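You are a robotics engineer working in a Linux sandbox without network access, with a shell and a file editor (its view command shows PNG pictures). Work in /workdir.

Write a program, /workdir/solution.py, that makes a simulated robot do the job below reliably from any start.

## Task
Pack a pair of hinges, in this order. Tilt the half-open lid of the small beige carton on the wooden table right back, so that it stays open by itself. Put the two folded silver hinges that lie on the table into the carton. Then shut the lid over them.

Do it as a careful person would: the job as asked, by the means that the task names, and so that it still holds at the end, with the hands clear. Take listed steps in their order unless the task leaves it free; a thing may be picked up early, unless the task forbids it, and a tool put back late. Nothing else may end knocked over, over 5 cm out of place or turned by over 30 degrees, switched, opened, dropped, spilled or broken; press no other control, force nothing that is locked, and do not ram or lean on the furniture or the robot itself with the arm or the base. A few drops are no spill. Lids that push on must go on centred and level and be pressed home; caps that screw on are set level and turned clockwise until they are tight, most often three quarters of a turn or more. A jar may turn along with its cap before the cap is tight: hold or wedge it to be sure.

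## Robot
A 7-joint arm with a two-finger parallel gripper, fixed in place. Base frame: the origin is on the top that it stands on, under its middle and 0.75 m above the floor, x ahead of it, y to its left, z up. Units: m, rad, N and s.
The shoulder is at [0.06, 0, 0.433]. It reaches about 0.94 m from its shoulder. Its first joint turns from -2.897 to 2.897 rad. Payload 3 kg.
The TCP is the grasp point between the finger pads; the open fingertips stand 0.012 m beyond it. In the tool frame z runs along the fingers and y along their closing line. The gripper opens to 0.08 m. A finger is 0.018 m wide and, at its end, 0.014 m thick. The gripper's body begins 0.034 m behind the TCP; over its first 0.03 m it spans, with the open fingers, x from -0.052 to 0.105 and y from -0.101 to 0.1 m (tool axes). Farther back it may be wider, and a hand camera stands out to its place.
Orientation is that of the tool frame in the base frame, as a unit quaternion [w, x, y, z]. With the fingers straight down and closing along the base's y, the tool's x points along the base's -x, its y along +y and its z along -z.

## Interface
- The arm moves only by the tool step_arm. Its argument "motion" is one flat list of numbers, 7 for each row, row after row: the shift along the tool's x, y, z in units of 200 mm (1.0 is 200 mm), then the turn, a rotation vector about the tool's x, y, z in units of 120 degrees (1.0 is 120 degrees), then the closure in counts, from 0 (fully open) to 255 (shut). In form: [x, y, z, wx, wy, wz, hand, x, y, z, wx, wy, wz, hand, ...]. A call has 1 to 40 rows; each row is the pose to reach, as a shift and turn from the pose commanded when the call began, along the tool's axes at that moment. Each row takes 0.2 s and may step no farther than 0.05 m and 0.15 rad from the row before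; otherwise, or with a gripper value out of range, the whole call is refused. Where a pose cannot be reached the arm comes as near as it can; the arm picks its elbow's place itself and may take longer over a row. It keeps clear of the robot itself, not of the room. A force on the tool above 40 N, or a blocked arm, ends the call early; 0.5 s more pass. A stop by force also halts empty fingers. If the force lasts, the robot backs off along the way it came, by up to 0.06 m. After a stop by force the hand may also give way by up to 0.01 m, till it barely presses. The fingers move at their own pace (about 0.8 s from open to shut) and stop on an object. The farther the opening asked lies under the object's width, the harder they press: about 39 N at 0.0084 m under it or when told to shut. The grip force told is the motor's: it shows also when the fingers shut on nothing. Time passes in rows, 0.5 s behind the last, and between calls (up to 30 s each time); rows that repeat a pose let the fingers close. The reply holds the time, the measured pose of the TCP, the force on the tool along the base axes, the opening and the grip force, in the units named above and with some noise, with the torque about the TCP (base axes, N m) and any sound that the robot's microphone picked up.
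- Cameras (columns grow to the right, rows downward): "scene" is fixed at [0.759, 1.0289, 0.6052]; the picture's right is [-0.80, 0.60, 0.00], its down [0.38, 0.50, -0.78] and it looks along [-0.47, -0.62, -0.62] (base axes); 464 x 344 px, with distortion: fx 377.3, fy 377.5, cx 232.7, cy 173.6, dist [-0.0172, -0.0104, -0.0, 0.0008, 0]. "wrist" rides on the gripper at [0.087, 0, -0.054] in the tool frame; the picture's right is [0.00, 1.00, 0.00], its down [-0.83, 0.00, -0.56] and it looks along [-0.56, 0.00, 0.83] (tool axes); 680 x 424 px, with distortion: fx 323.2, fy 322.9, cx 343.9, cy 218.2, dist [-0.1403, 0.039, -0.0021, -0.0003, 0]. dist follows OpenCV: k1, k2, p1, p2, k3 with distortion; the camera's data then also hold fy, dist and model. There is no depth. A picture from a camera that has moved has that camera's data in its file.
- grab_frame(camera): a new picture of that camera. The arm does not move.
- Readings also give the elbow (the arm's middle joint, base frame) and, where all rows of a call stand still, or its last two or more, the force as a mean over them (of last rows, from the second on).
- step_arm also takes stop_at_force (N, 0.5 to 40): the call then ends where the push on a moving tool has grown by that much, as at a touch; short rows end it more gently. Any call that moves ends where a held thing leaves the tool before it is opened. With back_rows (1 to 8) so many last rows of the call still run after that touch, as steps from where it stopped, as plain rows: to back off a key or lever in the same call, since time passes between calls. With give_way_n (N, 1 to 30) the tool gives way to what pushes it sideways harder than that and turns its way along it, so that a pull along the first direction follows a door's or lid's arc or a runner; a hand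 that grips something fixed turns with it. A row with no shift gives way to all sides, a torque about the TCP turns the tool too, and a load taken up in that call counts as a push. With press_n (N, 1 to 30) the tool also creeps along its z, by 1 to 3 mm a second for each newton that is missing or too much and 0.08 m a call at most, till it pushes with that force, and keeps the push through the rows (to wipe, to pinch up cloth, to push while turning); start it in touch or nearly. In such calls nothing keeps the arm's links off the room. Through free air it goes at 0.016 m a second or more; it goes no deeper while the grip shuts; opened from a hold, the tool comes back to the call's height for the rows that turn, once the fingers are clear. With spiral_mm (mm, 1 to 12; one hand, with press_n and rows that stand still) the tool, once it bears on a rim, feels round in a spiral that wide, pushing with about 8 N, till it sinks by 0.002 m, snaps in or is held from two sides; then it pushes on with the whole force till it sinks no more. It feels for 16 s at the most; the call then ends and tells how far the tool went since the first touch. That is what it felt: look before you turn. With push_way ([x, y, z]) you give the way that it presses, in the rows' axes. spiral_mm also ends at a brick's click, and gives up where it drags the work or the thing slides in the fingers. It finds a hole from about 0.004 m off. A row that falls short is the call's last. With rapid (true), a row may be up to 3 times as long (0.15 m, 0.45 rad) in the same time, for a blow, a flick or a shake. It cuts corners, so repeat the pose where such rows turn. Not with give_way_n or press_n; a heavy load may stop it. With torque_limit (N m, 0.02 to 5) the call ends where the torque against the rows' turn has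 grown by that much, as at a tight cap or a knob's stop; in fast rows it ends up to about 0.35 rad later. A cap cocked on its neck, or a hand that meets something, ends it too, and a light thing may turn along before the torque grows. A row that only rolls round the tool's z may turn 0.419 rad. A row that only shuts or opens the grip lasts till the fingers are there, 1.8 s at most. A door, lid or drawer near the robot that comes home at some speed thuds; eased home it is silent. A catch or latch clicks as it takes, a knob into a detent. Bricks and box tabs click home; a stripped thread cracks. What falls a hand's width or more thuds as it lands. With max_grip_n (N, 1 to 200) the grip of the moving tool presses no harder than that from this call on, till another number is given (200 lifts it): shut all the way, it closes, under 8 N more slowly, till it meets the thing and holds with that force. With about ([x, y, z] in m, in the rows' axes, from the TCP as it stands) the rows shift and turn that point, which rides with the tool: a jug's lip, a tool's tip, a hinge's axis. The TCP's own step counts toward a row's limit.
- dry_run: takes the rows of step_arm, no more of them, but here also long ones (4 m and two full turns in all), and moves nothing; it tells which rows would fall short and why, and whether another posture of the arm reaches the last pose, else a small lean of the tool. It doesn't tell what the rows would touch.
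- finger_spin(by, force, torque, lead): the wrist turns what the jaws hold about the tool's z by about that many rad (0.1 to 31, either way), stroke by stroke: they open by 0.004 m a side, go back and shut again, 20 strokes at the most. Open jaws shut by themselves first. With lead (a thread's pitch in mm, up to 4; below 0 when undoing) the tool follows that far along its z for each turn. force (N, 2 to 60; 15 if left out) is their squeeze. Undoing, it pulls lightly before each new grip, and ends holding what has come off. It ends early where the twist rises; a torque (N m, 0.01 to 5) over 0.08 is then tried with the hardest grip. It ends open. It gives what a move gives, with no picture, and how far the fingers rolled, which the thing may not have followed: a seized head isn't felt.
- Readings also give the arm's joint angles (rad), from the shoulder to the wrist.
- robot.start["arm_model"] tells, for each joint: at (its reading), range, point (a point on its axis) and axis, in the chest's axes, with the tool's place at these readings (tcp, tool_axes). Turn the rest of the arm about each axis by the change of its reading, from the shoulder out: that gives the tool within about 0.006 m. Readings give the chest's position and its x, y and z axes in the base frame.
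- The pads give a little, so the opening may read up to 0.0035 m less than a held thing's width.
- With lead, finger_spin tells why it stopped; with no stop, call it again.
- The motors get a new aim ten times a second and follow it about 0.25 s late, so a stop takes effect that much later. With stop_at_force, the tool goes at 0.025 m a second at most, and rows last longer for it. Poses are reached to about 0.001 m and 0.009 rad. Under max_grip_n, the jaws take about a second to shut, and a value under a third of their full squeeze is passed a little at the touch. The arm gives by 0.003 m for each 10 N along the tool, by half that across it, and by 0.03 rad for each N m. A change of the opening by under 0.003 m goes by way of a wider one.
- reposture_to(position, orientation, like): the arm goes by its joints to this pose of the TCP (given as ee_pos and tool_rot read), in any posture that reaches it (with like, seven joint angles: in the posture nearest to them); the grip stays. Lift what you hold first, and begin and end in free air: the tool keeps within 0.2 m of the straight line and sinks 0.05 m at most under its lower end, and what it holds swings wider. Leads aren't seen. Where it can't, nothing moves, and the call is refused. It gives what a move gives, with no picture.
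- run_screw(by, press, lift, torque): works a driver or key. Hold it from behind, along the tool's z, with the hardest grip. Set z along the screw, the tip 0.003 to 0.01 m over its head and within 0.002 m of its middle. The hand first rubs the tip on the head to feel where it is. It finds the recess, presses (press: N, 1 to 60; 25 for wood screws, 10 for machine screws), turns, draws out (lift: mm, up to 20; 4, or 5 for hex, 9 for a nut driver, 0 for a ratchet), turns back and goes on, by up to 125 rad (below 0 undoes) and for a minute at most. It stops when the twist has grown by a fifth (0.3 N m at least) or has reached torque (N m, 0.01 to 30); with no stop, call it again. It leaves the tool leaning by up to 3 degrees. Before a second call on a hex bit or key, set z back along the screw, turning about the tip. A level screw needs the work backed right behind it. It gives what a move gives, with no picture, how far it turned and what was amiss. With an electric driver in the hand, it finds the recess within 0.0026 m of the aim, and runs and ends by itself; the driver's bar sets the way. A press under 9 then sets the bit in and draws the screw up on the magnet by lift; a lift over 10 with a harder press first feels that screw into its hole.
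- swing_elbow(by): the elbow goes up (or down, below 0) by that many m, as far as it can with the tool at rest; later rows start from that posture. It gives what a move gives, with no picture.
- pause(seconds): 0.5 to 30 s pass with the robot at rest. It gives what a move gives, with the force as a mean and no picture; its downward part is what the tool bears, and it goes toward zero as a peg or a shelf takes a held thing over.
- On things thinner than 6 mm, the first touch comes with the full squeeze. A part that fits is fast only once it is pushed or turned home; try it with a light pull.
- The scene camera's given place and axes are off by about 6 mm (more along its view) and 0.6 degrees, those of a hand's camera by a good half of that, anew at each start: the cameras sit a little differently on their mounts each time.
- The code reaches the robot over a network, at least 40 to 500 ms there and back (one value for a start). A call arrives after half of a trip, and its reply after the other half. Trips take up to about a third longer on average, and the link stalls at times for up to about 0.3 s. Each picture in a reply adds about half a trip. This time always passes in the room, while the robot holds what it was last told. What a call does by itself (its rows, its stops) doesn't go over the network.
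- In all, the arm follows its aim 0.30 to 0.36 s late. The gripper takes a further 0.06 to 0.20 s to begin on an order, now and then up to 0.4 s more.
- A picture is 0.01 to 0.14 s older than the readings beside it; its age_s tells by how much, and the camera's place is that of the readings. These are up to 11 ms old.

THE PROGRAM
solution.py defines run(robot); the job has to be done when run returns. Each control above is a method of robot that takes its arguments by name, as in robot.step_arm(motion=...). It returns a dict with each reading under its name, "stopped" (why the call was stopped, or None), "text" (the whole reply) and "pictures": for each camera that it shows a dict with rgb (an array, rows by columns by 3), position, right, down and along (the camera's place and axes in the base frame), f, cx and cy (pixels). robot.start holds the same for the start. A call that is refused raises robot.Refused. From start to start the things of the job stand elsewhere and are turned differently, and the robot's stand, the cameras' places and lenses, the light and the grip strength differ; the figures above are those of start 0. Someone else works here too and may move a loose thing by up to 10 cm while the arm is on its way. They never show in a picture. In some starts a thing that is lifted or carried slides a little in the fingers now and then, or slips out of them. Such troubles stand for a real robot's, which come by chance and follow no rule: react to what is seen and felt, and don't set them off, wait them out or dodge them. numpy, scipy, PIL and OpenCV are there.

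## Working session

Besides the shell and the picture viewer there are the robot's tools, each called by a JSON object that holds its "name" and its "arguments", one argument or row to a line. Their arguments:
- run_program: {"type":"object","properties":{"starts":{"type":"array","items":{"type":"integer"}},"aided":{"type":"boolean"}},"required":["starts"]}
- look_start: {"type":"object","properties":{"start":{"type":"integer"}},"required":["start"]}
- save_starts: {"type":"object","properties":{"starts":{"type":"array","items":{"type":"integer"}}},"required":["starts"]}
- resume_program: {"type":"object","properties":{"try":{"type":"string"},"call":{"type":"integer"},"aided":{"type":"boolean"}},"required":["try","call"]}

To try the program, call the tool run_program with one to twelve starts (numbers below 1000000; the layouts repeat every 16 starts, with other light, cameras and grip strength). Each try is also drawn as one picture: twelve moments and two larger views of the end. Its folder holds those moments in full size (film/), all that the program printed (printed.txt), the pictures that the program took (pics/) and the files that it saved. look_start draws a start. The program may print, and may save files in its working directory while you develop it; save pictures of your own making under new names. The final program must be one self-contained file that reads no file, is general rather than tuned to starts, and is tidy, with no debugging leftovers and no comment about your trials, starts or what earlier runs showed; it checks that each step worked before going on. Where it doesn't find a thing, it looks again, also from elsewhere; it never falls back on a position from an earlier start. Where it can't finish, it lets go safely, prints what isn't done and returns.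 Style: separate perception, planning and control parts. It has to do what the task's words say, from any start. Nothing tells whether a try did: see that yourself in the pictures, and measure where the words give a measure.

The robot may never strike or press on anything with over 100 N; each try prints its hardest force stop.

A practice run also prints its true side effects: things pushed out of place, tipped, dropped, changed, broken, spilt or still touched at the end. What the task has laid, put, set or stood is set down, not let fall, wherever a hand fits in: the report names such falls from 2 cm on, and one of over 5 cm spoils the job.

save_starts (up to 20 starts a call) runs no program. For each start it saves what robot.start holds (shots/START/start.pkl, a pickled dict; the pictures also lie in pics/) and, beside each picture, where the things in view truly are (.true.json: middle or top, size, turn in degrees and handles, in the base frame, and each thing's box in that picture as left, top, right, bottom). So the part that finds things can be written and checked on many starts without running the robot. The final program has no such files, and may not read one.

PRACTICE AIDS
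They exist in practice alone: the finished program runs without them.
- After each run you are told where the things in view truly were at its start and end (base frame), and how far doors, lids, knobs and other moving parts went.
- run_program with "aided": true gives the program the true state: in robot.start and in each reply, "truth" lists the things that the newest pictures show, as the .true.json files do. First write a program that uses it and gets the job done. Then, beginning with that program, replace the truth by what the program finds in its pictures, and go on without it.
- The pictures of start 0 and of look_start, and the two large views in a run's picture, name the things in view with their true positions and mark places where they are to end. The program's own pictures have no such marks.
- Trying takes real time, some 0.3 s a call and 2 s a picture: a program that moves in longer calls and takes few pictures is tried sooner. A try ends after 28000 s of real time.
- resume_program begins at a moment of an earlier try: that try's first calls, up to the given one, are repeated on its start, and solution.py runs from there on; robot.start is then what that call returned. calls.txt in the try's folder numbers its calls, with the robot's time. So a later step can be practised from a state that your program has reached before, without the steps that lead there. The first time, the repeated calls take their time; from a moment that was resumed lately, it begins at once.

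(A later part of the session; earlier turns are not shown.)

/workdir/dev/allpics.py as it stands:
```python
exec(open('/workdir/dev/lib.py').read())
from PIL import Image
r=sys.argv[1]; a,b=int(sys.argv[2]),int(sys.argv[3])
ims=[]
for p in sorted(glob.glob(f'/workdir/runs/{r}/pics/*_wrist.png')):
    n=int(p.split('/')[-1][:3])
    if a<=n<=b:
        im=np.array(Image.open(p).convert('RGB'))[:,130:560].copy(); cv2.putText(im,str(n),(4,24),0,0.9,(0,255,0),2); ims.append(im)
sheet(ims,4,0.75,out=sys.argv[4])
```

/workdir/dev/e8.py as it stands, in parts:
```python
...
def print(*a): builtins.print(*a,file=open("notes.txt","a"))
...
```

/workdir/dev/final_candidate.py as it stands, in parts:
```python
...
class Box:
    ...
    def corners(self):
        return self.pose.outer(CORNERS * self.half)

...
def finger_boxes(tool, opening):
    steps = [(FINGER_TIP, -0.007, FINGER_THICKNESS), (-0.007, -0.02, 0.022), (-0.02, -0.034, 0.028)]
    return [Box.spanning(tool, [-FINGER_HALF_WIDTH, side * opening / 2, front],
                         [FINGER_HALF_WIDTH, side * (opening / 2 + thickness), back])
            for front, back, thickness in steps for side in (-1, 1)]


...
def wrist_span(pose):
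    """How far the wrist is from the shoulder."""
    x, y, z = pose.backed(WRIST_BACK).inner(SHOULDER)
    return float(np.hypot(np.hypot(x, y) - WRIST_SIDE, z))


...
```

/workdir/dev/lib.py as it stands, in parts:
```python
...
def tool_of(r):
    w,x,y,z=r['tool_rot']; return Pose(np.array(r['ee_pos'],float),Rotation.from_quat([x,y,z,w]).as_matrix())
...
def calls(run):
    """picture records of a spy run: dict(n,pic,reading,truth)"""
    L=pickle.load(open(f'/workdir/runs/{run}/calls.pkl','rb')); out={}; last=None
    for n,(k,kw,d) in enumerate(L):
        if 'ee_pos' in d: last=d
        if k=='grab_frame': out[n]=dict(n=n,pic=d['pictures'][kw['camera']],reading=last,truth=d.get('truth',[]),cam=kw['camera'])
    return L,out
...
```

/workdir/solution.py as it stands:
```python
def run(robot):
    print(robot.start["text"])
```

{"name": "resume_program", "arguments": {
  "try": "034_start1010",
  "call": 50
}}

```text
start 1010: the program ran to its end; ended at 119 s after 0 calls; force stops 0; side effects: none; picture: runs/035_start1010/film.png
truly, at the start (base frame, m): carton lid middle [0.501, 0.418, 0.045], turned to 65.0 degrees (shut 0.0, open 150.0); butt hinge middle [0.545, 0.572, 0.003], turned 128.0 degrees; hinge carton top [0.495, 0.424, 0.001], turned -135.0 degrees; butt hinge middle [0.262, 0.278, 0.003], turned 22.0 degrees; hinge leaf middle [0.26, 0.277, 0.005], turned to 180.0 degrees (shut 180.0, open 0.0)
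truly, at the end (base frame, m): butt hinge middle [0.546, 0.572, 0.003], turned 128.0 degrees; butt hinge middle [0.262, 0.278, 0.003], turned 22.0 degrees; hinge leaf middle [0.547, 0.57, 0.005], turned to 180.0 degrees (shut 180.0, open 0.0); hinge carton middle [0.492, 0.427, 0.014], turned -135.0 degrees; hinge leaf middle [0.26, 0.277, 0.005], turned to 180.0 degrees (shut 180.0, open 0.0)
truly, parts that move: carton lid turns from 0 (shut) to 150 (open) degrees: 65 at the start, 64.7 to 150 on the way, 150 at the end; hinge leaf turns from 180 (shut) to 0 (open) degrees: 180 at the start, 180 to 180 on the way, 180 at the end; twin electrodes slides from 0 (shut) to 31 (open) mm: -0 at the start, -0 to -0 on the way, -0 at the end; hinge leaf turns from 180 (shut) to 0 (open) degrees: 180 at the start, 180 to 180 on the way, 180 at the end; hinge leaf turns from 180 (shut) to 0 (open) degrees: 180 at the start, 180 to 180 on the way, 180 at the end; welding shuttle slides from 0 (shut) to 105 (open) mm: 0 at the start, 0 to 0 on the way, 0 at the end; hinge leaf turns from 180 (shut) to 0 (open) degrees: 180 at the start, 180 to 180 on the way, 180 at the end
time: 118.7
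ee_pos: [0.5238, 0.5547, 0.0129]
tool_rot: [-0.013, 0.945, 0.325, 0.037]
contact_force: [0.0, -0.7, 2.0]
mean force: [-0.19, -0.99, 3.27]
torque: [-0.07, -0.02, 0.01]
gripper_width: 0.0333
gripper_force: 0.6
joint angles: [0.391, 1.372, 0.67, 1.241, -1.014, 0.785, -2.466]
elbow: [0.3377, 0.1704, 0.4315]
joints allow a turn about the tool's z of: [5.236, -1.222]
chest position: [-0.0, 0.0, 0.433]
chest axes: [[1.0, 0.0, 0.0001], [0.0, 1.0, 0.0001], [-0.0001, -0.0001, 1.0]]
```

{"name": "resume_program", "arguments": {
  "try": "034_start1010",
  "call": 49
}}

```text
start 1010: the program ran to its end; ended at 117 s after 0 calls; force stops 0; side effects: tray hinge is still touched; tray hinge leaf is still touched; picture: runs/036_start1010/film.png
truly, at the start (base frame, m): carton lid middle [0.501, 0.418, 0.045], turned to 65.0 degrees (shut 0.0, open 150.0); butt hinge middle [0.545, 0.572, 0.003], turned 128.0 degrees; hinge carton top [0.495, 0.424, 0.001], turned -135.0 degrees; butt hinge middle [0.262, 0.278, 0.003], turned 22.0 degrees; hinge leaf middle [0.26, 0.277, 0.005], turned to 180.0 degrees (shut 180.0, open 0.0)
truly, at the end (base frame, m): butt hinge middle [0.546, 0.572, 0.003], turned 128.0 degrees; butt hinge middle [0.262, 0.278, 0.003], turned 22.0 degrees; hinge leaf middle [0.547, 0.57, 0.005], turned to 180.0 degrees (shut 180.0, open 0.0); hinge carton middle [0.492, 0.427, 0.014], turned -135.0 degrees; hinge leaf middle [0.26, 0.277, 0.005], turned to 180.0 degrees (shut 180.0, open 0.0)
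truly, parts that move: carton lid turns from 0 (shut) to 150 (open) degrees: 65 at the start, 64.7 to 150 on the way, 150 at the end; hinge leaf turns from 180 (shut) to 0 (open) degrees: 180 at the start, 180 to 180 on the way, 180 at the end; twin electrodes slides from 0 (shut) to 31 (open) mm: -0 at the start, -0 to -0 on the way, -0 at the end; hinge leaf turns from 180 (shut) to 0 (open) degrees: 180 at the start, 180 to 180 on the way, 180 at the end; hinge leaf turns from 180 (shut) to 0 (open) degrees: 180 at the start, 180 to 180 on the way, 180 at the end; welding shuttle slides from 0 (shut) to 105 (open) mm: 0 at the start, 0 to 0 on the way, 0 at the end; hinge leaf turns from 180 (shut) to 0 (open) degrees: 180 at the start, 180 to 180 on the way, 180 at the end
time: 117.0
ee_pos: [0.5238, 0.5548, 0.0129]
tool_rot: [-0.013, 0.945, 0.325, 0.037]
contact_force: [0.2, -0.2, 1.6]
mean force: [-0.16, -0.52, 2.86]
torque: [-0.08, -0.02, 0.01]
gripper_width: 0.021
gripper_force: 12.1
joint angles: [0.391, 1.372, 0.67, 1.241, -1.014, 0.784, -2.464]
elbow: [0.3377, 0.1704, 0.4315]
joints allow a turn about the tool's z of: [5.236, -1.222]
chest position: [-0.0, 0.0, 0.433]
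chest axes: [[1.0, 0.0, 0.0001], [0.0, 1.0, 0.0001], [-0.0001, -0.0001, 1.0]]
```

{"name": "resume_program", "arguments": {
  "try": "034_start1010",
  "call": 48
}}

```text
start 1010: the program ran to its end; ended at 114 s after 0 calls; force stops 0; side effects: none; picture: runs/037_start1010/film.png
truly, at the start (base frame, m): carton lid middle [0.501, 0.418, 0.045], turned to 65.0 degrees (shut 0.0, open 150.0); butt hinge middle [0.545, 0.572, 0.003], turned 128.0 degrees; hinge carton top [0.495, 0.424, 0.001], turned -135.0 degrees; butt hinge middle [0.262, 0.278, 0.003], turned 22.0 degrees; hinge leaf middle [0.26, 0.277, 0.005], turned to 180.0 degrees (shut 180.0, open 0.0)
truly, at the end (base frame, m): butt hinge middle [0.545, 0.572, 0.003], turned 128.0 degrees; butt hinge middle [0.262, 0.278, 0.003], turned 22.0 degrees; hinge leaf middle [0.546, 0.571, 0.005], turned to 180.0 degrees (shut 180.0, open 0.0); hinge carton middle [0.492, 0.427, 0.014], turned -135.0 degrees; hinge leaf middle [0.26, 0.277, 0.005], turned to 180.0 degrees (shut 180.0, open 0.0)
truly, parts that move: carton lid turns from 0 (shut) to 150 (open) degrees: 65 at the start, 64.7 to 150 on the way, 150 at the end; hinge leaf turns from 180 (shut) to 0 (open) degrees: 180 at the start, 180 to 180 on the way, 180 at the end; twin electrodes slides from 0 (shut) to 31 (open) mm: -0 at the start, -0 to -0 on the way, -0 at the end; hinge leaf turns from 180 (shut) to 0 (open) degrees: 180 at the start, 180 to 180 on the way, 180 at the end; hinge leaf turns from 180 (shut) to 0 (open) degrees: 180 at the start, 180 to 180 on the way, 180 at the end; welding shuttle slides from 0 (shut) to 105 (open) mm: 0 at the start, 0 to 0 on the way, 0 at the end
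time: 114.2
ee_pos: [0.5238, 0.5547, 0.0129]
tool_rot: [-0.013, 0.945, 0.324, 0.039]
contact_force: [0.2, -0.5, 1.3]
mean force: [0.05, -0.77, 2.38]
torque: [-0.06, -0.02, -0.02]
gripper_width: 0.0359
gripper_force: 0.0
joint angles: [0.391, 1.37, 0.668, 1.244, -1.018, 0.78, -2.463]
elbow: [0.3377, 0.1704, 0.4325]
joints allow a turn about the tool's z of: [5.236, -1.222]
chest position: [-0.0, 0.0, 0.433]
chest axes: [[1.0, 0.0, 0.0], [0.0, 1.0, 0.0], [0.0, 0.0, 1.0]]
```

{"name": "resume_program", "arguments": {
  "try": "034_start1010",
  "call": 46
}}

```text
start 1010: the program ran to its end; ended at 112 s after 0 calls; force stops 0; side effects: none; picture: runs/038_start1010/film.png
truly, at the start (base frame, m): carton lid middle [0.501, 0.418, 0.045], turned to 65.0 degrees (shut 0.0, open 150.0); butt hinge middle [0.545, 0.572, 0.003], turned 128.0 degrees; hinge carton top [0.495, 0.424, 0.001], turned -135.0 degrees; butt hinge middle [0.262, 0.278, 0.003], turned 22.0 degrees; hinge leaf middle [0.26, 0.277, 0.005], turned to 180.0 degrees (shut 180.0, open 0.0)
truly, at the end (base frame, m): butt hinge middle [0.545, 0.572, 0.003], turned 128.0 degrees; butt hinge middle [0.262, 0.278, 0.003], turned 22.0 degrees; hinge leaf middle [0.546, 0.571, 0.005], turned to 180.0 degrees (shut 180.0, open 0.0); hinge carton middle [0.492, 0.427, 0.014], turned -135.0 degrees; hinge leaf middle [0.26, 0.277, 0.005], turned to 180.0 degrees (shut 180.0, open 0.0)
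truly, parts that move: carton lid turns from 0 (shut) to 150 (open) degrees: 65 at the start, 64.7 to 150 on the way, 150 at the end; hinge leaf turns from 180 (shut) to 0 (open) degrees: 180 at the start, 180 to 180 on the way, 180 at the end; twin electrodes slides from 0 (shut) to 31 (open) mm: -0 at the start, -0 to -0 on the way, -0 at the end; hinge leaf turns from 180 (shut) to 0 (open) degrees: 180 at the start, 180 to 180 on the way, 180 at the end; hinge leaf turns from 180 (shut) to 0 (open) degrees: 180 at the start, 180 to 180 on the way, 180 at the end; welding shuttle slides from 0 (shut) to 105 (open) mm: 0 at the start, 0 to 0 on the way, 0 at the end
time: 111.6
ee_pos: [0.5238, 0.5546, 0.0129]
tool_rot: [-0.013, 0.945, 0.324, 0.039]
contact_force: [0.9, 0.1, -0.8]
torque: [0.03, 0.0, 0.0]
gripper_width: 0.0355
gripper_force: 0.2
joint angles: [0.391, 1.37, 0.668, 1.244, -1.018, 0.778, -2.461]
elbow: [0.3392, 0.1697, 0.433]
joints allow a turn about the tool's z of: [5.236, -1.222]
chest position: [-0.0, 0.0, 0.433]
chest axes: [[1.0, 0.0, 0.0], [0.0, 1.0, 0.0], [0.0, 0.0, 1.0]]
```

```bash
cd /workdir; cp dev/final_candidate.py solution.py; grep -h -o "passed its limit at [0-9]* N" -r runs/*/printed.txt runs/*/notes.txt | sort | uniq -c | sort -k6 -n | tail -20; grep -l -E "passed its limit at [4-9][0-9] N|passed its limit at [0-9]{3} N" runs/*/printed.txt runs/*/notes.txt
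```

```text
     36 passed its limit at 40 N
      3 passed its limit at 42 N
      2 passed its limit at 44 N
runs/009_start9/printed.txt
runs/014_start12/printed.txt
runs/018_start12/printed.txt
runs/020_start1/printed.txt
runs/022_start21/printed.txt
runs/024_start32/printed.txt
runs/024_start39/printed.txt
runs/024_start45/printed.txt
runs/024_start48/printed.txt
runs/024_start55/printed.txt
runs/025_start45/printed.txt
runs/030_start4/printed.txt
runs/034_start1010/printed.txt
runs/014_start12/notes.txt
runs/018_start12/notes.txt
runs/020_start1/notes.txt
runs/020_start11/notes.txt
runs/022_start21/notes.txt
runs/024_start32/notes.txt
runs/024_start39/notes.txt
runs/024_start45/notes.txt
runs/024_start48/notes.txt
runs/024_start55/notes.txt
runs/025_start45/notes.txt
runs/027_start11/notes.txt
runs/030_start4/notes.txt
```

```bash
cd /workdir; cat > dev/skims.py <<'EOF'
exec(open('/workdir/dev/lib.py').read())
import re
for r in sorted(glob.glob('/workdir/runs/032_*')):
    run=r.split('/')[-1]; L,P=calls(run)
    for n,(k,kw,d) in enumerate(L):
        if k=='step_arm' and kw.get('max_grip_n')==14:
            out=[]
            for m in range(n-6,n+1):
                kk,kww,dd=L[m]
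                if kk!='step_arm': continue
                T=tool_of(dd); h=min(b.corners()[:,2].min() for b in finger_boxes(T,dd['gripper_width']))
                if h<0.003: out.append('%.2f/%s%.1f'%(h*1000,'m' if 'mean force' in dd else 'c',(dd.get('mean force') or dd['contact_force'])[2]))
            print(run[9:],n,' '.join(out))
EOF
python dev/skims.py
```

```text
112 47 0.48/c-0.1 0.29/m-0.0
112 71 0.93/c1.2 1.03/m-0.1 0.83/m-0.3 0.34/m0.3
113 46 1.00/c-0.8 0.20/m0.8 0.20/m0.7 0.20/m0.5 0.21/m0.0
113 66 0.39/c0.2 0.35/m-0.2
114 48 0.63/c-1.4 0.66/m0.1
114 67 0.35/c0.5 0.38/m0.1
115 46 2.65/c0.0 0.65/m0.1 0.54/m0.2
115 69 0.11/c1.0 0.51/m0.1 0.52/m0.2
116 44 1.71/c0.1 0.51/m0.1 0.44/m0.0
116 65 0.46/c-0.6 0.49/m0.1
117 63 0.85/m0.2 0.85/m0.1 0.85/m-0.0 0.41/m1.3 0.09/m2.8 0.27/m0.6 0.38/m0.2
117 84 1.03/c-1.0 0.23/m0.3 0.26/m0.4
118 44 0.15/c0.4 0.18/m0.5
118 62 0.84/c-0.8 0.84/m-0.0
119 44 0.39/c0.7 0.39/m0.5 0.40/m0.1
119 75 1.00/c-0.9 0.30/m0.7 0.30/m0.1 0.35/m-0.1
120 48 0.45/c0.6 0.45/m1.3 0.45/m1.4 0.45/m0.2 0.43/m0.0
120 70 0.49/c0.4 0.53/m0.0
121 56 1.74/c1.2 0.24/m0.0 0.35/m-0.0
121 78 0.86/c0.7 0.46/m0.5 0.60/m0.2
122 49 0.87/c-0.4 0.97/m-0.2 0.97/m0.1 0.17/m1.2 0.17/m0.3 0.34/m0.1
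122 70 0.27/c0.0 0.28/m0.3
123 47 0.77/c0.4 0.68/m0.0
123 68 0.77/c-0.3 1.00/m0.2
```

```bash
cd /workdir; cat > dev/t.py <<'EOF'
exec(open('/workdir/dev/lib.py').read())
for d in (dict(ee_pos=[0.5238, 0.5547, 0.0129],tool_rot=[-0.013, 0.945, 0.324, 0.039]),dict(ee_pos=[0.5238, 0.5547, 0.0129],tool_rot=[-0.013, 0.945, 0.325, 0.037])):
    T=tool_of(d); print([round(1000*b.corners()[:,2].min(),2) for b in finger_boxes(T,0.0359)[:2]], T.axes[:,2], T.axes[:,1], wrist_span(T))
EOF
python dev/t.py; ls -la runs/035_start1010 runs/037_start1010; cat runs/037_start1010/calls.txt | tail -8
```

```text
[np.float64(0.18), np.float64(0.21)] [ 0.07  0.05 -1.  ] [ 0.61 -0.79  0.  ] 0.6569826536887565
[np.float64(0.24), np.float64(0.22)] [ 0.06  0.05 -1.  ] [ 0.62 -0.79 -0.  ] 0.6575037670365652
runs/035_start1010:
total 1352
drwxr-xr-x   3 agent agent    4096 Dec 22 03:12 .
drwxr-xr-x 147 agent agent    4096 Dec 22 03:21 ..
-rw-r--r--   1 agent agent     978 Jan  1  1970 calls.txt
drwxr-xr-x   2 agent agent    4096 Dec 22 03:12 film
-rw-r--r--   1 agent agent 1356492 Jan  1  1970 film.png
-rw-r--r--   1 agent agent     489 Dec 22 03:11 printed.txt
-rw-r--r--   1 agent agent      47 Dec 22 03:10 solution.py

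runs/037_start1010:
total 1372
drwxr-xr-x   3 agent agent    4096 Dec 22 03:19 .
drwxr-xr-x 147 agent agent    4096 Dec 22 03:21 ..
-rw-r--r--   1 agent agent     938 Jan  1  1970 calls.txt
drwxr-xr-x   2 agent agent    4096 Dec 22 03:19 film
-rw-r--r--   1 agent agent 1378564 Jan  1  1970 film.png
-rw-r--r--   1 agent agent     474 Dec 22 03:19 printed.txt
-rw-r--r--   1 agent agent      47 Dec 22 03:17 solution.py
41 104.8 s grab_frame
42 106.3 s step_arm
43 107.6 s step_arm
44 108.8 s step_arm
45 109.8 s step_arm
46 111.6 s step_arm
47 112.9 s step_arm
48 114.2 s step_arm
```

```bash
cd /workdir; md5sum solution.py dev/final_candidate.py
```

```text
eaba7c2fde149aa5886baa7d513533f0  solution.py
eaba7c2fde149aa5886baa7d513533f0  dev/final_candidate.py
```

{"name": "run_program", "arguments": {
  "starts": [2008,2009,2010,2011,40120,40121,40122,40123,777001,777002,777003,777004]
}}

```text
start 2008: the program ran to its end; ended at 240 s after 94 calls; force stops 0; side effects: none; picture: runs/039_start2008/film.png
truly, at the start (base frame, m): carton lid middle [0.466, 0.383, 0.045], turned to 65.0 degrees (shut 0.0, open 150.0); butt hinge middle [0.588, 0.647, 0.003], turned 132.0 degrees; hinge carton top [0.46, 0.389, 0.001], turned -135.0 degrees; butt hinge middle [0.293, 0.221, 0.003], turned 99.0 degrees; hinge leaf middle [0.293, 0.219, 0.005], turned to 180.0 degrees (shut 180.0, open 0.0); hinge carton middle [0.46, 0.389, 0.014], turned -135.0 degrees
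truly, at the end (base frame, m): carton lid middle [0.455, 0.393, 0.027], turned to -0.0 degrees (shut 0.0, open 150.0); hinge carton top [0.457, 0.392, 0.001], turned -135.0 degrees; hinge carton middle [0.457, 0.392, 0.014], turned -135.0 degrees; twin electrodes middle [0.596, 0.04, 0.135], slid to -0.0 (shut 0.0, open 0.031); welding shuttle middle [0.543, 0.037, 0.028], slid to 0.0 (shut 0.0, open 0.105)
truly, parts that move: carton lid turns from 0 (shut) to 150 (open) degrees: 65 at the start, -0 to 150 on the way, -0 at the end; hinge leaf turns from 180 (shut) to 0 (open) degrees: 180 at the start, 180 to 180 on the way, 180 at the end; twin electrodes slides from 0 (shut) to 31 (open) mm: -0 at the start, -0 to -0 on the way, -0 at the end; hinge leaf turns from 180 (shut) to 0 (open) degrees: 180 at the start, 180 to 180 on the way, 180 at the end; hinge leaf turns from 180 (shut) to 0 (open) degrees: 180 at the start, 180 to 180 on the way, 180 at the end; welding shuttle slides from 0 (shut) to 105 (open) mm: 0 at the start, 0 to 0 on the way, 0 at the end; bench welder heat dial turns from -50 (shut) to 50 (open) degrees: 0 at the start, 0 to 0 on the way, 0 at the end; hinge leaf turns from 180 (shut) to 0 (open) degrees: 180 at the start, 180 to 180 on the way, 180 at the end
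Both hinges are in the carton and its lid is shut.

start 2009: the program ran to its end; ended at 270 s after 118 calls; force stops 0; side effects: none; picture: runs/039_start2009/film.png
truly, at the start (base frame, m): carton lid middle [0.572, 0.489, 0.045], turned to 65.0 degrees (shut 0.0, open 150.0); butt hinge middle [0.65, 0.57, 0.003], turned 72.0 degrees; hinge carton top [0.566, 0.495, 0.001], turned -135.0 degrees; butt hinge middle [0.224, 0.311, 0.003], turned 56.0 degrees; hinge leaf middle [0.223, 0.309, 0.005], turned to 180.0 degrees (shut 180.0, open 0.0); hinge carton middle [0.566, 0.495, 0.014], turned -135.0 degrees
truly, at the end (base frame, m): carton lid middle [0.541, 0.485, 0.027], turned to -0.0 degrees (shut 0.0, open 150.0); hinge carton top [0.542, 0.484, 0.001], turned -134.0 degrees; hinge carton middle [0.542, 0.484, 0.014], turned -134.0 degrees; twin electrodes middle [0.702, 0.147, 0.135], slid to -0.0 (shut 0.0, open 0.031); welding shuttle middle [0.649, 0.143, 0.028], slid to 0.0 (shut 0.0, open 0.105)
truly, parts that move: carton lid turns from 0 (shut) to 150 (open) degrees: 65 at the start, -0 to 150 on the way, -0 at the end; hinge leaf turns from 180 (shut) to 0 (open) degrees: 180 at the start, 180 to 180 on the way, 180 at the end; twin electrodes slides from 0 (shut) to 31 (open) mm: -0 at the start, -0 to -0 on the way, -0 at the end; hinge leaf turns from 180 (shut) to 0 (open) degrees: 180 at the start, 180 to 180 on the way, 180 at the end; hinge leaf turns from 180 (shut) to 0 (open) degrees: 180 at the start, 180 to 180 on the way, 180 at the end; welding shuttle slides from 0 (shut) to 105 (open) mm: 0 at the start, 0 to 0 on the way, 0 at the end; hinge leaf turns from 180 (shut) to 0 (open) degrees: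 179.8 at the start, 179.8 to 179.8 on the way, 179.8 at the end; hinge leaf turns from 180 (shut) to 0 (open) degrees: 179.8 at the start, 179.8 to 179.8 on the way, 179.8 at the end
Both hinges are in the carton and its lid is shut.

start 2010: the program ran to its end; ended at 215 s after 90 calls; force stops 0; side effects: none; picture: runs/039_start2010/film.png
truly, at the start (base frame, m): carton lid middle [0.395, 0.312, 0.045], turned to 65.0 degrees (shut 0.0, open 150.0); butt hinge middle [0.3, 0.428, 0.003], turned -57.0 degrees; hinge carton top [0.389, 0.318, 0.001], turned -135.0 degrees; butt hinge middle [0.28, 0.264, 0.003], turned 37.0 degrees; hinge leaf middle [0.299, 0.43, 0.005], turned to 180.0 degrees (shut 180.0, open 0.0); hinge leaf middle [0.278, 0.263, 0.005], turned to 180.0 degrees (shut 180.0, open 0.0); hinge carton middle [0.389, 0.318, 0.014], turned -135.0 degrees
truly, at the end (base frame, m): carton lid middle [0.38, 0.327, 0.027], turned to -0.0 degrees (shut 0.0, open 150.0); hinge carton top [0.382, 0.325, 0.001], turned -134.0 degrees; hinge carton middle [0.382, 0.325, 0.014], turned -134.0 degrees; welding shuttle middle [0.472, -0.033, 0.028], slid to 0.0 (shut 0.0, open 0.105)
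truly, parts that move: carton lid turns from 0 (shut) to 150 (open) degrees: 65 at the start, -0 to 150 on the way, -0 at the end; hinge leaf turns from 180 (shut) to 0 (open) degrees: 180 at the start, 180 to 180 on the way, 180 at the end; hinge leaf turns from 180 (shut) to 0 (open) degrees: 180 at the start, 180 to 180 on the way, 180 at the end; twin electrodes slides from 0 (shut) to 31 (open) mm: -0 at the start, -0 to -0 on the way, -0 at the end; welding shuttle slides from 0 (shut) to 105 (open) mm: 0 at the start, 0 to 0 on the way, 0 at the end; hinge leaf turns from 180 (shut) to 0 (open) degrees: 179.9 at the start, 179.9 to 179.9 on the way, 179.9 at the end; hinge leaf turns from 180 (shut) to 0 (open) degrees: 179.9 at the start, 179.9 to 179.9 on the way, 179.9 at the end; hinge leaf turns from 180 (shut) to 0 (open) degrees: 179.9 at the start, 179.9 to 179.9 on the way, 179.9 at the end
Both hinges are in the carton and its lid is shut.

start 2011: the program ran to its end; ended at 203 s after 95 calls; force stops 0; side effects: none; picture: runs/039_start2011/film.png
truly, at the start (base frame, m): carton lid middle [0.431, 0.347, 0.045], turned to 65.0 degrees (shut 0.0, open 150.0); butt hinge middle [0.657, 0.472, 0.003], turned -47.0 degrees; hinge carton top [0.424, 0.354, 0.001], turned -135.0 degrees; butt hinge middle [0.371, 0.418, 0.003], turned 177.0 degrees; hinge carton middle [0.424, 0.354, 0.014], turned -135.0 degrees; hinge leaf middle [0.373, 0.417, 0.005], turned to 180.0 degrees (shut 180.0, open 0.0); twin electrodes middle [0.561, 0.005, 0.135], slid to -0.0 (shut 0.0, open 0.031); welding shuttle middle [0.507, 0.002, 0.028], slid to 0.0 (shut 0.0, open 0.105)
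truly, at the end (base frame, m): carton lid middle [0.42, 0.359, 0.027], turned to -0.0 degrees (shut 0.0, open 150.0); hinge carton top [0.421, 0.358, 0.001], turned -135.0 degrees; hinge carton middle [0.421, 0.358, 0.014], turned -135.0 degrees; twin electrodes middle [0.561, 0.005, 0.135], slid to -0.0 (shut 0.0, open 0.031); welding shuttle middle [0.507, 0.002, 0.028], slid to 0.0 (shut 0.0, open 0.105)
truly, parts that move: carton lid turns from 0 (shut) to 150 (open) degrees: 65 at the start, -0 to 150 on the way, -0 at the end; hinge leaf turns from 180 (shut) to 0 (open) degrees: 180 at the start, 180 to 180 on the way, 180 at the end; twin electrodes slides from 0 (shut) to 31 (open) mm: -0 at the start, -0 to -0 on the way, -0 at the end; welding shuttle slides from 0 (shut) to 105 (open) mm: 0 at the start, 0 to 0 on the way, 0 at the end; hinge leaf turns from 180 (shut) to 0 (open) degrees: 180 at the start, 180 to 180 on the way, 180 at the end; hinge leaf turns from 180 (shut) to 0 (open) degrees: 180 at the start, 180 to 180 on the way, 180 at the end; hinge leaf turns from 180 (shut) to 0 (open) degrees: 180 at the start, 180 to 180 on the way, 180 at the end; hinge leaf turns from 180 (shut) to 0 (open) degrees: 179.9 at the start, 179.9 to 179.9 on the way, 179.9 at the end
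Trying again: the hinge left the fingers
Both hinges are in the carton and its lid is shut.

start 40120: the program ran to its end; ended at 204 s after 96 calls; force stops 0; side effects: none; picture: runs/039_start40120/film.png
truly, at the start (base frame, m): carton lid middle [0.466, 0.383, 0.045], turned to 65.0 degrees (shut 0.0, open 150.0); butt hinge middle [0.588, 0.647, 0.003], turned 132.0 degrees; hinge carton top [0.46, 0.389, 0.001], turned -135.0 degrees; butt hinge middle [0.293, 0.221, 0.003], turned 99.0 degrees; hinge carton middle [0.46, 0.389, 0.014], turned -135.0 degrees; hinge leaf middle [0.293, 0.219, 0.005], turned to 180.0 degrees (shut 180.0, open 0.0)
truly, at the end (base frame, m): carton lid middle [0.451, 0.399, 0.027], turned to -0.0 degrees (shut 0.0, open 150.0); hinge carton top [0.453, 0.397, 0.001], turned -135.0 degrees; hinge carton middle [0.453, 0.397, 0.014], turned -135.0 degrees; twin electrodes middle [0.596, 0.04, 0.135], slid to -0.0 (shut 0.0, open 0.031); welding shuttle middle [0.543, 0.037, 0.028], slid to 0.0 (shut 0.0, open 0.105)
truly, parts that move: carton lid turns from 0 (shut) to 150 (open) degrees: 65 at the start, -0 to 150 on the way, -0 at the end; hinge leaf turns from 180 (shut) to 0 (open) degrees: 180 at the start, 180 to 180 on the way, 180 at the end; hinge leaf turns from 180 (shut) to 0 (open) degrees: 180 at the start, 180 to 180 on the way, 180 at the end; hinge leaf turns from 180 (shut) to 0 (open) degrees: 180 at the start, 180 to 180 on the way, 180 at the end; twin electrodes slides from 0 (shut) to 31 (open) mm: -0 at the start, -0 to -0 on the way, -0 at the end; welding shuttle slides from 0 (shut) to 105 (open) mm: 0 at the start, 0 to 0 on the way, 0 at the end; hinge leaf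 turns from 180 (shut) to 0 (open) degrees: 176.5 at the start, 176.5 to 176.5 on the way, 176.5 at the end; hinge leaf turns from 180 (shut) to 0 (open) degrees: 176.5 at the start, 176.5 to 176.5 on the way, 176.5 at the end
Both hinges are in the carton and its lid is shut.

start 40121: the program ran to its end; ended at 576 s after 234 calls; force stops 0; side effects: none; picture: runs/039_start40121/film.png
truly, at the start (base frame, m): carton lid middle [0.572, 0.489, 0.045], turned to 65.0 degrees (shut 0.0, open 150.0); butt hinge middle [0.65, 0.57, 0.003], turned 72.0 degrees; hinge carton top [0.566, 0.495, 0.001], turned -135.0 degrees; butt hinge middle [0.224, 0.311, 0.003], turned 56.0 degrees; hinge leaf middle [0.223, 0.309, 0.005], turned to 180.0 degrees (shut 180.0, open 0.0)
truly, at the end (base frame, m): carton lid middle [0.587, 0.476, 0.037], turned to 150.0 degrees (shut 0.0, open 150.0); butt hinge middle [0.595, 0.615, 0.003], turned 101.0 degrees; hinge carton top [0.564, 0.501, 0.001], turned -137.0 degrees; butt hinge middle [0.57, 0.505, 0.004], turned 132.0 degrees; hinge carton middle [0.564, 0.501, 0.014], turned -137.0 degrees; hinge leaf middle [0.571, 0.503, 0.006], turned to 178.1 degrees (shut 180.0, open 0.0); hinge leaf middle [0.595, 0.613, 0.005], turned to 180.0 degrees (shut 180.0, open 0.0); twin electrodes middle [0.702, 0.147, 0.135], slid to -0.0 (shut 0.0, open 0.031); welding shuttle middle [0.649, 0.143, 0.028], slid to 0.0 (shut 0.0, open 0.105)
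truly, parts that move: carton lid turns from 0 (shut) to 150 (open) degrees: 65 at the start, 63.1 to 150 on the way, 150 at the end; hinge leaf turns from 180 (shut) to 0 (open) degrees: 180 at the start, 179.9 to 180 on the way, 179.9 at the end; twin electrodes slides from 0 (shut) to 31 (open) mm: -0 at the start, -0 to -0 on the way, -0 at the end; hinge leaf turns from 180 (shut) to 0 (open) degrees: 180 at the start, 180 to 180 on the way, 180 at the end; hinge leaf turns from 180 (shut) to 0 (open) degrees: 180 at the start, 180 to 180 on the way, 180 at the end; welding shuttle slides from 0 (shut) to 105 (open) mm: 0 at the start, 0 to 0 on the way, 0 at the end; hinge leaf turns from 180 (shut) to 0 (open) degrees: 180 at the start, 180 to 180 on the way, 180 at the end; hinge leaf turns from 180 (shut) to 0 (open) degrees: 175.9 at the start, 175.9 to 175.9 on the way, 175.9 at the end
Trying again: the hinge left the fingers
Stopped: a hinge could not be put into the carton.
Not done: put both hinges in, shut the lid.

start 40122: the program ran to its end; ended at 212 s after 90 calls; force stops 0; side effects: none; picture: runs/039_start40122/film.png
truly, at the start (base frame, m): carton lid middle [0.395, 0.312, 0.045], turned to 65.0 degrees (shut 0.0, open 150.0); butt hinge middle [0.3, 0.428, 0.003], turned -57.0 degrees; hinge carton top [0.389, 0.318, 0.001], turned -135.0 degrees; butt hinge middle [0.28, 0.264, 0.003], turned 37.0 degrees; hinge carton middle [0.389, 0.318, 0.014], turned -135.0 degrees; twin electrodes middle [0.525, -0.03, 0.135], slid to -0.0 (shut 0.0, open 0.031); hinge leaf middle [0.278, 0.263, 0.005], turned to 180.0 degrees (shut 180.0, open 0.0); welding shuttle middle [0.472, -0.033, 0.028], slid to 0.0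 (shut 0.0, open 0.105); hinge leaf middle [0.299, 0.43, 0.005], turned to 180.0 degrees (shut 180.0, open 0.0); bench welder main switch middle [0.443, -0.184, 0.106], turned to 0.0 degrees (shut 0.0, open 90.0)
truly, at the end (base frame, m): carton lid middle [0.386, 0.324, 0.027], turned to -0.0 degrees (shut 0.0, open 150.0); hinge carton top [0.388, 0.322, 0.001], turned -134.0 degrees; hinge carton middle [0.388, 0.322, 0.014], turned -134.0 degrees; twin electrodes middle [0.525, -0.03, 0.135], slid to -0.0 (shut 0.0, open 0.031); welding shuttle middle [0.472, -0.033, 0.028], slid to 0.0 (shut 0.0, open 0.105)
truly, parts that move: carton lid turns from 0 (shut) to 150 (open) degrees: 65 at the start, -0 to 150 on the way, -0 at the end; twin electrodes slides from 0 (shut) to 31 (open) mm: -0 at the start, -0 to -0 on the way, -0 at the end; hinge leaf turns from 180 (shut) to 0 (open) degrees: 180 at the start, 180 to 180 on the way, 180 at the end; welding shuttle slides from 0 (shut) to 105 (open) mm: 0 at the start, 0 to 0 on the way, 0 at the end; hinge leaf turns from 180 (shut) to 0 (open) degrees: 180 at the start, 180 to 180 on the way, 180 at the end; bench welder main switch turns from 0 (shut) to 90 (open) degrees: 0 at the start, 0 to 0 on the way, 0 at the end; hinge leaf turns from 180 (shut) to 0 (open) degrees: 180 at the start, 180 to 180 on the way, 180 at the end; hinge leaf turns from 180 (shut) to 0 (open) degrees: 179.9 at the start, 179.9 to 179.9 on the way, 179.9 at the end
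Both hinges are in the carton and its lid is shut.

start 40123: the program ran to its end; ended at 220 s after 105 calls; force stops 0; side effects: none; picture: runs/039_start40123/film.png
truly, at the start (base frame, m): carton lid middle [0.431, 0.347, 0.045], turned to 65.0 degrees (shut 0.0, open 150.0); butt hinge middle [0.657, 0.472, 0.003], turned -47.0 degrees; hinge carton top [0.424, 0.354, 0.001], turned -135.0 degrees; butt hinge middle [0.371, 0.418, 0.003], turned 177.0 degrees; hinge leaf middle [0.373, 0.417, 0.005], turned to 180.0 degrees (shut 180.0, open 0.0); hinge carton middle [0.424, 0.354, 0.014], turned -135.0 degrees
truly, at the end (base frame, m): carton lid middle [0.422, 0.358, 0.027], turned to -0.0 degrees (shut 0.0, open 150.0); hinge carton top [0.424, 0.357, 0.001], turned -134.0 degrees; hinge carton middle [0.424, 0.357, 0.014], turned -134.0 degrees; twin electrodes middle [0.561, 0.005, 0.135], slid to -0.0 (shut 0.0, open 0.031); welding shuttle middle [0.507, 0.002, 0.028], slid to 0.0 (shut 0.0, open 0.105)
truly, parts that move: carton lid turns from 0 (shut) to 150 (open) degrees: 65 at the start, -0 to 150 on the way, -0 at the end; hinge leaf turns from 180 (shut) to 0 (open) degrees: 180 at the start, 180 to 180 on the way, 180 at the end; hinge leaf turns from 180 (shut) to 0 (open) degrees: 180 at the start, 180 to 180 on the way, 180 at the end; hinge leaf turns from 180 (shut) to 0 (open) degrees: 180 at the start, 180 to 180 on the way, 180 at the end; twin electrodes slides from 0 (shut) to 31 (open) mm: -0 at the start, -0 to -0 on the way, -0 at the end; welding shuttle slides from 0 (shut) to 105 (open) mm: 0 at the start, 0 to 0 on the way, 0 at the end; hinge leaf turns from 180 (shut) to 0 (open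) degrees: 179.9 at the start, 179.9 to 179.9 on the way, 179.9 at the end; hinge leaf turns from 180 (shut) to 0 (open) degrees: 179.8 at the start, 179.8 to 179.8 on the way, 179.8 at the end
Both hinges are in the carton and its lid is shut.

start 777001: the program ran to its end; ended at 222 s after 102 calls; force stops 0; side effects: none; picture: runs/039_start777001/film.png
truly, at the start (base frame, m): carton lid middle [0.572, 0.489, 0.045], turned to 65.0 degrees (shut 0.0, open 150.0); butt hinge middle [0.65, 0.57, 0.003], turned 72.0 degrees; hinge carton top [0.566, 0.495, 0.001], turned -135.0 degrees; butt hinge middle [0.224, 0.311, 0.003], turned 56.0 degrees; twin electrodes middle [0.702, 0.147, 0.135], slid to -0.0 (shut 0.0, open 0.031); welding shuttle middle [0.649, 0.143, 0.028], slid to 0.0 (shut 0.0, open 0.105); bench welder main switch middle [0.62, -0.007, 0.106], turned to 0.0 degrees (shut 0.0, open 90.0); hinge leaf middle [0.223, 0.309, 0.005], turned to 180.0 degrees (shut 180.0, open 0.0); bench welder heat dial middle [0.572, -0.056, 0.106], turned to 0.0 degrees (shut -50.0, open 50.0); hinge carton middle [0.566, 0.495, 0.014], turned -135.0 degrees; steel flap blank middle [0.46, 0.0, 0.001], turned -114.0 degrees; bench welder weld button middle [0.615, -0.106, 0.211], slid to -0.0 (shut 0.0, open 0.005); bench welder counter reset button middle [0.525, -0.105, 0.107], slid to -0.0 (shut 0.0, open 0.003)
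truly, at the end (base frame, m): carton lid middle [0.562, 0.499, 0.027], turned to -0.0 degrees (shut 0.0, open 150.0); hinge carton top [0.564, 0.498, 0.001], turned -134.0 degrees; hinge carton middle [0.564, 0.498, 0.014], turned -134.0 degrees; twin electrodes middle [0.702, 0.147, 0.135], slid to -0.0 (shut 0.0, open 0.031); welding shuttle middle [0.649, 0.143, 0.028], slid to 0.0 (shut 0.0, open 0.105)
truly, parts that move: carton lid turns from 0 (shut) to 150 (open) degrees: 65 at the start, -0 to 150 on the way, -0 at the end; twin electrodes slides from 0 (shut) to 31 (open) mm: -0 at the start, -0 to -0 on the way, -0 at the end; welding shuttle slides from 0 (shut) to 105 (open) mm: 0 at the start, 0 to 0 on the way, 0 at the end; bench welder main switch turns from 0 (shut) to 90 (open) degrees: 0 at the start, 0 to 0 on the way, 0 at the end; hinge leaf turns from 180 (shut) to 0 (open) degrees: 180 at the start, 179.7 to 180 on the way, 179.7 at the end; bench welder heat dial turns from -50 (shut) to 50 (open) degrees: 0 at the start, 0 to 0 on the way, 0 at the end; bench welder weld button slides from 0 (shut) to 5 (open) mm: -0 at the start, -0 to -0 on the way, -0 at the end; bench welder counter reset button slides from 0 (shut) to 3 (open) mm: -0 at the start, -0 to -0 on the way, -0 at the end
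Both hinges are in the carton and its lid is shut.

start 777002: the program ran to its end; ended at 190 s after 93 calls; force stops 0; side effects: none; picture: runs/039_start777002/film.png
truly, at the start (base frame, m): carton lid middle [0.395, 0.312, 0.045], turned to 65.0 degrees (shut 0.0, open 150.0); butt hinge middle [0.3, 0.428, 0.003], turned -57.0 degrees; hinge carton top [0.389, 0.318, 0.001], turned -135.0 degrees; butt hinge middle [0.28, 0.264, 0.003], turned 37.0 degrees; hinge carton middle [0.389, 0.318, 0.014], turned -135.0 degrees; twin electrodes middle [0.525, -0.03, 0.135], slid to -0.0 (shut 0.0, open 0.031); hinge leaf middle [0.278, 0.263, 0.005], turned to 180.0 degrees (shut 180.0, open 0.0); hinge leaf middle [0.299, 0.43, 0.005], turned to 180.0 degrees (shut 180.0, open 0.0); welding shuttle middle [0.472, -0.033, 0.028], slid to 0.0 (shut 0.0, open 0.105)
truly, at the end (base frame, m): carton lid middle [0.383, 0.324, 0.027], turned to -0.0 degrees (shut 0.0, open 150.0); hinge carton top [0.385, 0.322, 0.001], turned -135.0 degrees; hinge carton middle [0.385, 0.322, 0.014], turned -135.0 degrees; twin electrodes middle [0.525, -0.03, 0.135], slid to -0.0 (shut 0.0, open 0.031); welding shuttle middle [0.472, -0.033, 0.028], slid to 0.0 (shut 0.0, open 0.105)
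truly, parts that move: carton lid turns from 0 (shut) to 150 (open) degrees: 65 at the start, -0 to 150 on the way, -0 at the end; twin electrodes slides from 0 (shut) to 31 (open) mm: -0 at the start, -0 to -0 on the way, -0 at the end; hinge leaf turns from 180 (shut) to 0 (open) degrees: 180 at the start, 180 to 180 on the way, 180 at the end; hinge leaf turns from 180 (shut) to 0 (open) degrees: 180 at the start, 180 to 180 on the way, 180 at the end; welding shuttle slides from 0 (shut) to 105 (open) mm: 0 at the start, 0 to 0 on the way, 0 at the end; hinge leaf turns from 180 (shut) to 0 (open) degrees: 173.4 at the start, 173.4 to 173.4 on the way, 173.4 at the end; hinge leaf turns from 180 (shut) to 0 (open) degrees: 173.4 at the start, 173.4 to 173.4 on the way, 173.4 at the end; hinge leaf turns from 180 (shut) to 0 (open) degrees: 169.4 at the start, 169.4 to 169.4 on the way, 169.4 at the end
Both hinges are in the carton and its lid is shut.

start 777003: the program ran to its end; ended at 218 s after 97 calls; force stops 0; side effects: none; picture: runs/039_start777003/film.png
truly, at the start (base frame, m): carton lid middle [0.431, 0.347, 0.045], turned to 65.0 degrees (shut 0.0, open 150.0); butt hinge middle [0.657, 0.472, 0.003], turned -47.0 degrees; hinge carton top [0.424, 0.354, 0.001], turned -135.0 degrees; butt hinge middle [0.371, 0.417, 0.003], turned 177.0 degrees; twin electrodes middle [0.561, 0.005, 0.135], slid to -0.0 (shut 0.0, open 0.031); welding shuttle middle [0.507, 0.002, 0.028], slid to 0.0 (shut 0.0, open 0.105); bench welder main switch middle [0.479, -0.149, 0.106], turned to 0.0 degrees (shut 0.0, open 90.0); bench welder heat dial middle [0.43, -0.197, 0.106], turned to 0.0 degrees (shut -50.0, open 50.0); bench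 welder counter reset button middle [0.384, -0.247, 0.107], slid to -0.0 (shut 0.0, open 0.003); hinge carton middle [0.424, 0.354, 0.014], turned -135.0 degrees
truly, at the end (base frame, m): carton lid middle [0.417, 0.361, 0.027], turned to -0.0 degrees (shut 0.0, open 150.0); hinge carton top [0.418, 0.359, 0.001], turned -134.0 degrees; hinge carton middle [0.418, 0.359, 0.014], turned -134.0 degrees; twin electrodes middle [0.561, 0.005, 0.135], slid to -0.0 (shut 0.0, open 0.031); welding shuttle middle [0.507, 0.002, 0.028], slid to 0.0 (shut 0.0, open 0.105)
truly, parts that move: carton lid turns from 0 (shut) to 150 (open) degrees: 65 at the start, -0 to 150 on the way, -0 at the end; twin electrodes slides from 0 (shut) to 31 (open) mm: -0 at the start, -0 to -0 on the way, -0 at the end; welding shuttle slides from 0 (shut) to 105 (open) mm: 0 at the start, 0 to 0 on the way, 0 at the end; bench welder main switch turns from 0 (shut) to 90 (open) degrees: 0 at the start, 0 to 0 on the way, 0 at the end; bench welder heat dial turns from -50 (shut) to 50 (open) degrees: 0 at the start, 0 to 0 on the way, 0 at the end; bench welder counter reset button slides from 0 (shut) to 3 (open) mm: -0 at the start, -0 to -0 on the way, -0 at the end; hinge leaf turns from 180 (shut) to 0 (open) degrees: 180 at the start, 180 to 180 on the way, 180 at the end; hinge leaf turns from 180 (shut) to 0 (open) degrees: 180 at the start, 180 to 180 on the way, 180 at the end
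Both hinges are in the carton and its lid is shut.

start 777004: the program ran to its end; ended at 202 s after 91 calls; force stops 0; side effects: none; picture: runs/039_start777004/film.png
truly, at the start (base frame, m): carton lid middle [0.55, -0.059, 0.045], turned to 65.0 degrees (shut 0.0, open 150.0); butt hinge middle [0.742, -0.14, 0.003], turned 163.0 degrees; hinge carton top [0.55, -0.05, 0.001], turned 180.0 degrees; butt hinge middle [0.3, 0.01, 0.003], turned 134.0 degrees; twin electrodes middle [0.4, -0.393, 0.135], slid to -0.0 (shut 0.0, open 0.031); bench welder main switch middle [0.233, -0.444, 0.106], turned to 0.0 degrees (shut 0.0, open 90.0); bench welder heat dial middle [0.165, -0.444, 0.106], turned to 0.0 degrees (shut -50.0, open 50.0); welding shuttle middle [0.36, -0.357, 0.028], slid to 0.0 (shut 0.0, open 0.105); steel flap blank middle [0.125, -0.325, 0.001], turned -159.0 degrees
truly, at the end (base frame, m): carton lid middle [0.551, -0.041, 0.027], turned to -0.0 degrees (shut 0.0, open 150.0); hinge carton top [0.551, -0.043, 0.001], turned -180.0 degrees; hinge carton middle [0.551, -0.043, 0.014], turned -180.0 degrees; twin electrodes middle [0.4, -0.393, 0.135], slid to -0.0 (shut 0.0, open 0.031); welding shuttle middle [0.36, -0.357, 0.028], slid to 0.0 (shut 0.0, open 0.105)
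truly, parts that move: carton lid turns from 0 (shut) to 150 (open) degrees: 65 at the start, -0 to 150 on the way, -0 at the end; twin electrodes slides from 0 (shut) to 31 (open) mm: -0 at the start, -0 to -0 on the way, -0 at the end; bench welder main switch turns from 0 (shut) to 90 (open) degrees: 0 at the start, 0 to 0 on the way, 0 at the end; bench welder heat dial turns from -50 (shut) to 50 (open) degrees: 0 at the start, 0 to 0 on the way, 0 at the end; welding shuttle slides from 0 (shut) to 105 (open) mm: 0 at the start, 0 to 0 on the way, 0 at the end; hinge leaf turns from 180 (shut) to 0 (open) degrees: 180 at the start, 180 to 180 on the way, 180 at the end; hinge leaf turns from 180 (shut) to 0 (open) degrees: 180 at the start, 180 to 180 on the way, 180 at the end; hinge leaf turns from 180 (shut) to 0 (open) degrees: 180 at the start, 179.9 to 180 on the way, 179.9 at the end
Both hinges are in the carton and its lid is shut.
```

```bash
cd /workdir; ls runs/039_start40121/pics/*_wrist.png | wc -l; cat runs/039_start40121/calls.txt | awk '{printf "%s:%s:%s ", $1,$2,substr($4,1,1)}'; echo; ls runs/039_start40121/pics/*.png | sed 's/.*\///' | tr '\n' ' '; python dev/allpics.py 039_start40121 45 150 dev/m1.png
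```

```text
71
1:0.1:g 2:4.7:s 3:4.9:g 4:7.7:s 5:7.8:g 6:14.0:s 7:14.1:g 8:18.3:s 9:18.6:g 10:22.8:s 11:22.9:g 12:34.1:s 13:34.2:g 14:38.5:s 15:38.6:g 16:41.7:s 17:41.9:g 18:43.8:s 19:45.0:s 20:46.1:s 21:48.2:s 22:50.8:s 23:56.5:s 24:58.9:s 25:61.1:s 26:64.0:s 27:64.1:g 28:68.4:s 29:68.5:g 30:71.8:s 31:76.0:s 32:78.9:s 33:79.0:g 34:83.3:s 35:83.4:g 36:90.3:s 37:90.4:g 38:93.2:s 39:93.3:g 40:102.6:s 41:104.4:s 42:106.2:s 43:114.3:s 44:115.9:s 45:121.5:s 46:125.0:s 47:125.2:g 48:130.7:s 49:130.8:g 50:136.9:s 51:138.6:s 52:138.8:g 53:140.2:s 54:141.6:s 55:143.1:s 56:144.5:s 57:145.8:s 58:148.6:s 59:148.7:g 60:154.7:s 61:154.8:g 62:158.8:s 63:160.4:s 64:160.5:g 65:162.2:s 66:165.1:s 67:165.2:g 68:167.5:s 69:167.6:g 70:172.4:s 71:173.5:s 72:174.7:s 73:178.4:s 74:180.6:s 75:185.4:s 76:185.5:g 77:188.3:s 78:188.4:g 79:196.9:s 80:197.0:g 81:200.0:s 82:200.1:g 83:204.9:s 84:206.2:s 85:207.4:s 86:208.5:s 87:211.9:s 88:214.0:s 89:218.8:s 90:218.9:g 91:221.8:s 92:221.9:g 93:230.6:s 94:230.7:g 95:233.6:s 96:233.7:g 97:238.4:s 98:239.8:s 99:241.0:s 100:242.2:s 101:245.5:s 102:247.7:s 103:252.5:s 104:252.6:g 105:255.5:s 106:255.6:g 107:264.5:s 108:264.6:g 109:267.5:s 110:267.7:g 111:272.4:s 112:273.8:s 113:274.9:s 114:276.0:s 115:279.4:s 116:281.5:s 117:286.3:s 118:286.4:g 119:289.2:s 120:289.4:g 121:297.8:s 122:297.9:g 123:300.9:s 124:301.0:g 125:305.5:s 126:306.9:s 127:308.0:s 128:311.3:s 129:313.5:s 130:318.2:s 131:318.3:g 132:321.2:s 133:321.3:g 134:329.9:s 135:330.0:g 136:332.8:s 137:332.9:g 138:337.7:s 139:339.1:s 140:340.2:s 141:341.4:s 142:344.7:s 143:346.9:s 144:351.6:s 145:351.7:g 146:354.6:s 147:354.7:g 148:363.9:s 149:364.0:g 150:367.0:s 151:367.1:g 152:371.9:s 153:373.3:s 154:376.6:s 155:378.8:s 156:383.5:s 157:383.6:g 158:386.5:s 159:386.6:g 160:395.3:s 161:395.4:g 162:398.3:s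 163:398.4:g 164:403.1:s 165:404.4:s 166:405.6:s 167:408.9:s 168:411.1:s 169:415.8:s 170:415.9:g 171:418.8:s 172:418.9:g 173:427.5:s 174:427.8:g 175:430.6:s 176:430.7:g 177:435.4:s 178:436.9:s 179:438.0:s 180:439.2:s 181:442.8:s 182:445.0:s 183:449.8:s 184:449.9:g 185:452.7:s 186:452.8:g 187:461.5:s 188:461.8:g 189:464.7:s 190:464.8:g 191:469.6:s 192:470.9:s 193:474.2:s 194:476.4:s 195:481.2:s 196:481.3:g 197:484.1:s 198:484.2:g 199:493.1:s 200:493.2:g 201:496.2:s 202:496.3:g 203:501.1:s 204:502.4:s 205:503.6:s 206:506.9:s 207:509.1:s 208:513.8:s 209:513.9:g 210:516.8:s 211:516.9:g 212:525.7:s 213:525.8:g 214:528.8:s 215:528.9:g 216:533.7:s 217:535.1:s 218:538.4:s 219:540.5:s 220:545.3:s 221:545.5:g 222:548.3:s 223:548.4:g 224:556.8:s 225:556.9:g 226:559.8:s 227:559.9:g 228:564.8:s 229:566.1:s 230:567.3:s 231:570.6:s 232:572.8:s 233:574.1:s 234:575.7:s 
000_scene.png 000_wrist.png 001_scene.png 003_wrist.png 006_wrist.png 009_wrist.png 011_wrist.png 014_wrist.png 017_wrist.png 019_wrist.png 022_wrist.png 035_wrist.png 037_wrist.png 043_wrist.png 045_wrist.png 048_wrist.png 050_wrist.png 061_wrist.png 064_wrist.png 068_wrist.png 076_wrist.png 078_wrist.png 082_wrist.png 085_wrist.png 088_wrist.png 096_wrist.png 099_wrist.png 101_wrist.png 104_wrist.png 113_wrist.png 115_wrist.png 118_wrist.png 120_wrist.png 129_wrist.png 131_wrist.png 134_wrist.png 136_wrist.png 145_wrist.png 147_wrist.png 150_wrist.png 152_wrist.png 160_wrist.png 162_wrist.png 164_wrist.png 166_wrist.png 175_wrist.png 177_wrist.png 180_wrist.png 182_wrist.png 189_wrist.png 191_wrist.png 193_wrist.png 195_wrist.png 203_wrist.png 205_wrist.png 208_wrist.png 210_wrist.png 218_wrist.png 221_wrist.png 223_wrist.png 225_wrist.png 232_wrist.png 234_wrist.png 236_wrist.png 238_wrist.png 246_wrist.png 248_wrist.png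 250_wrist.png 252_wrist.png 259_wrist.png 261_wrist.png 263_wrist.png 265_wrist.png 
```

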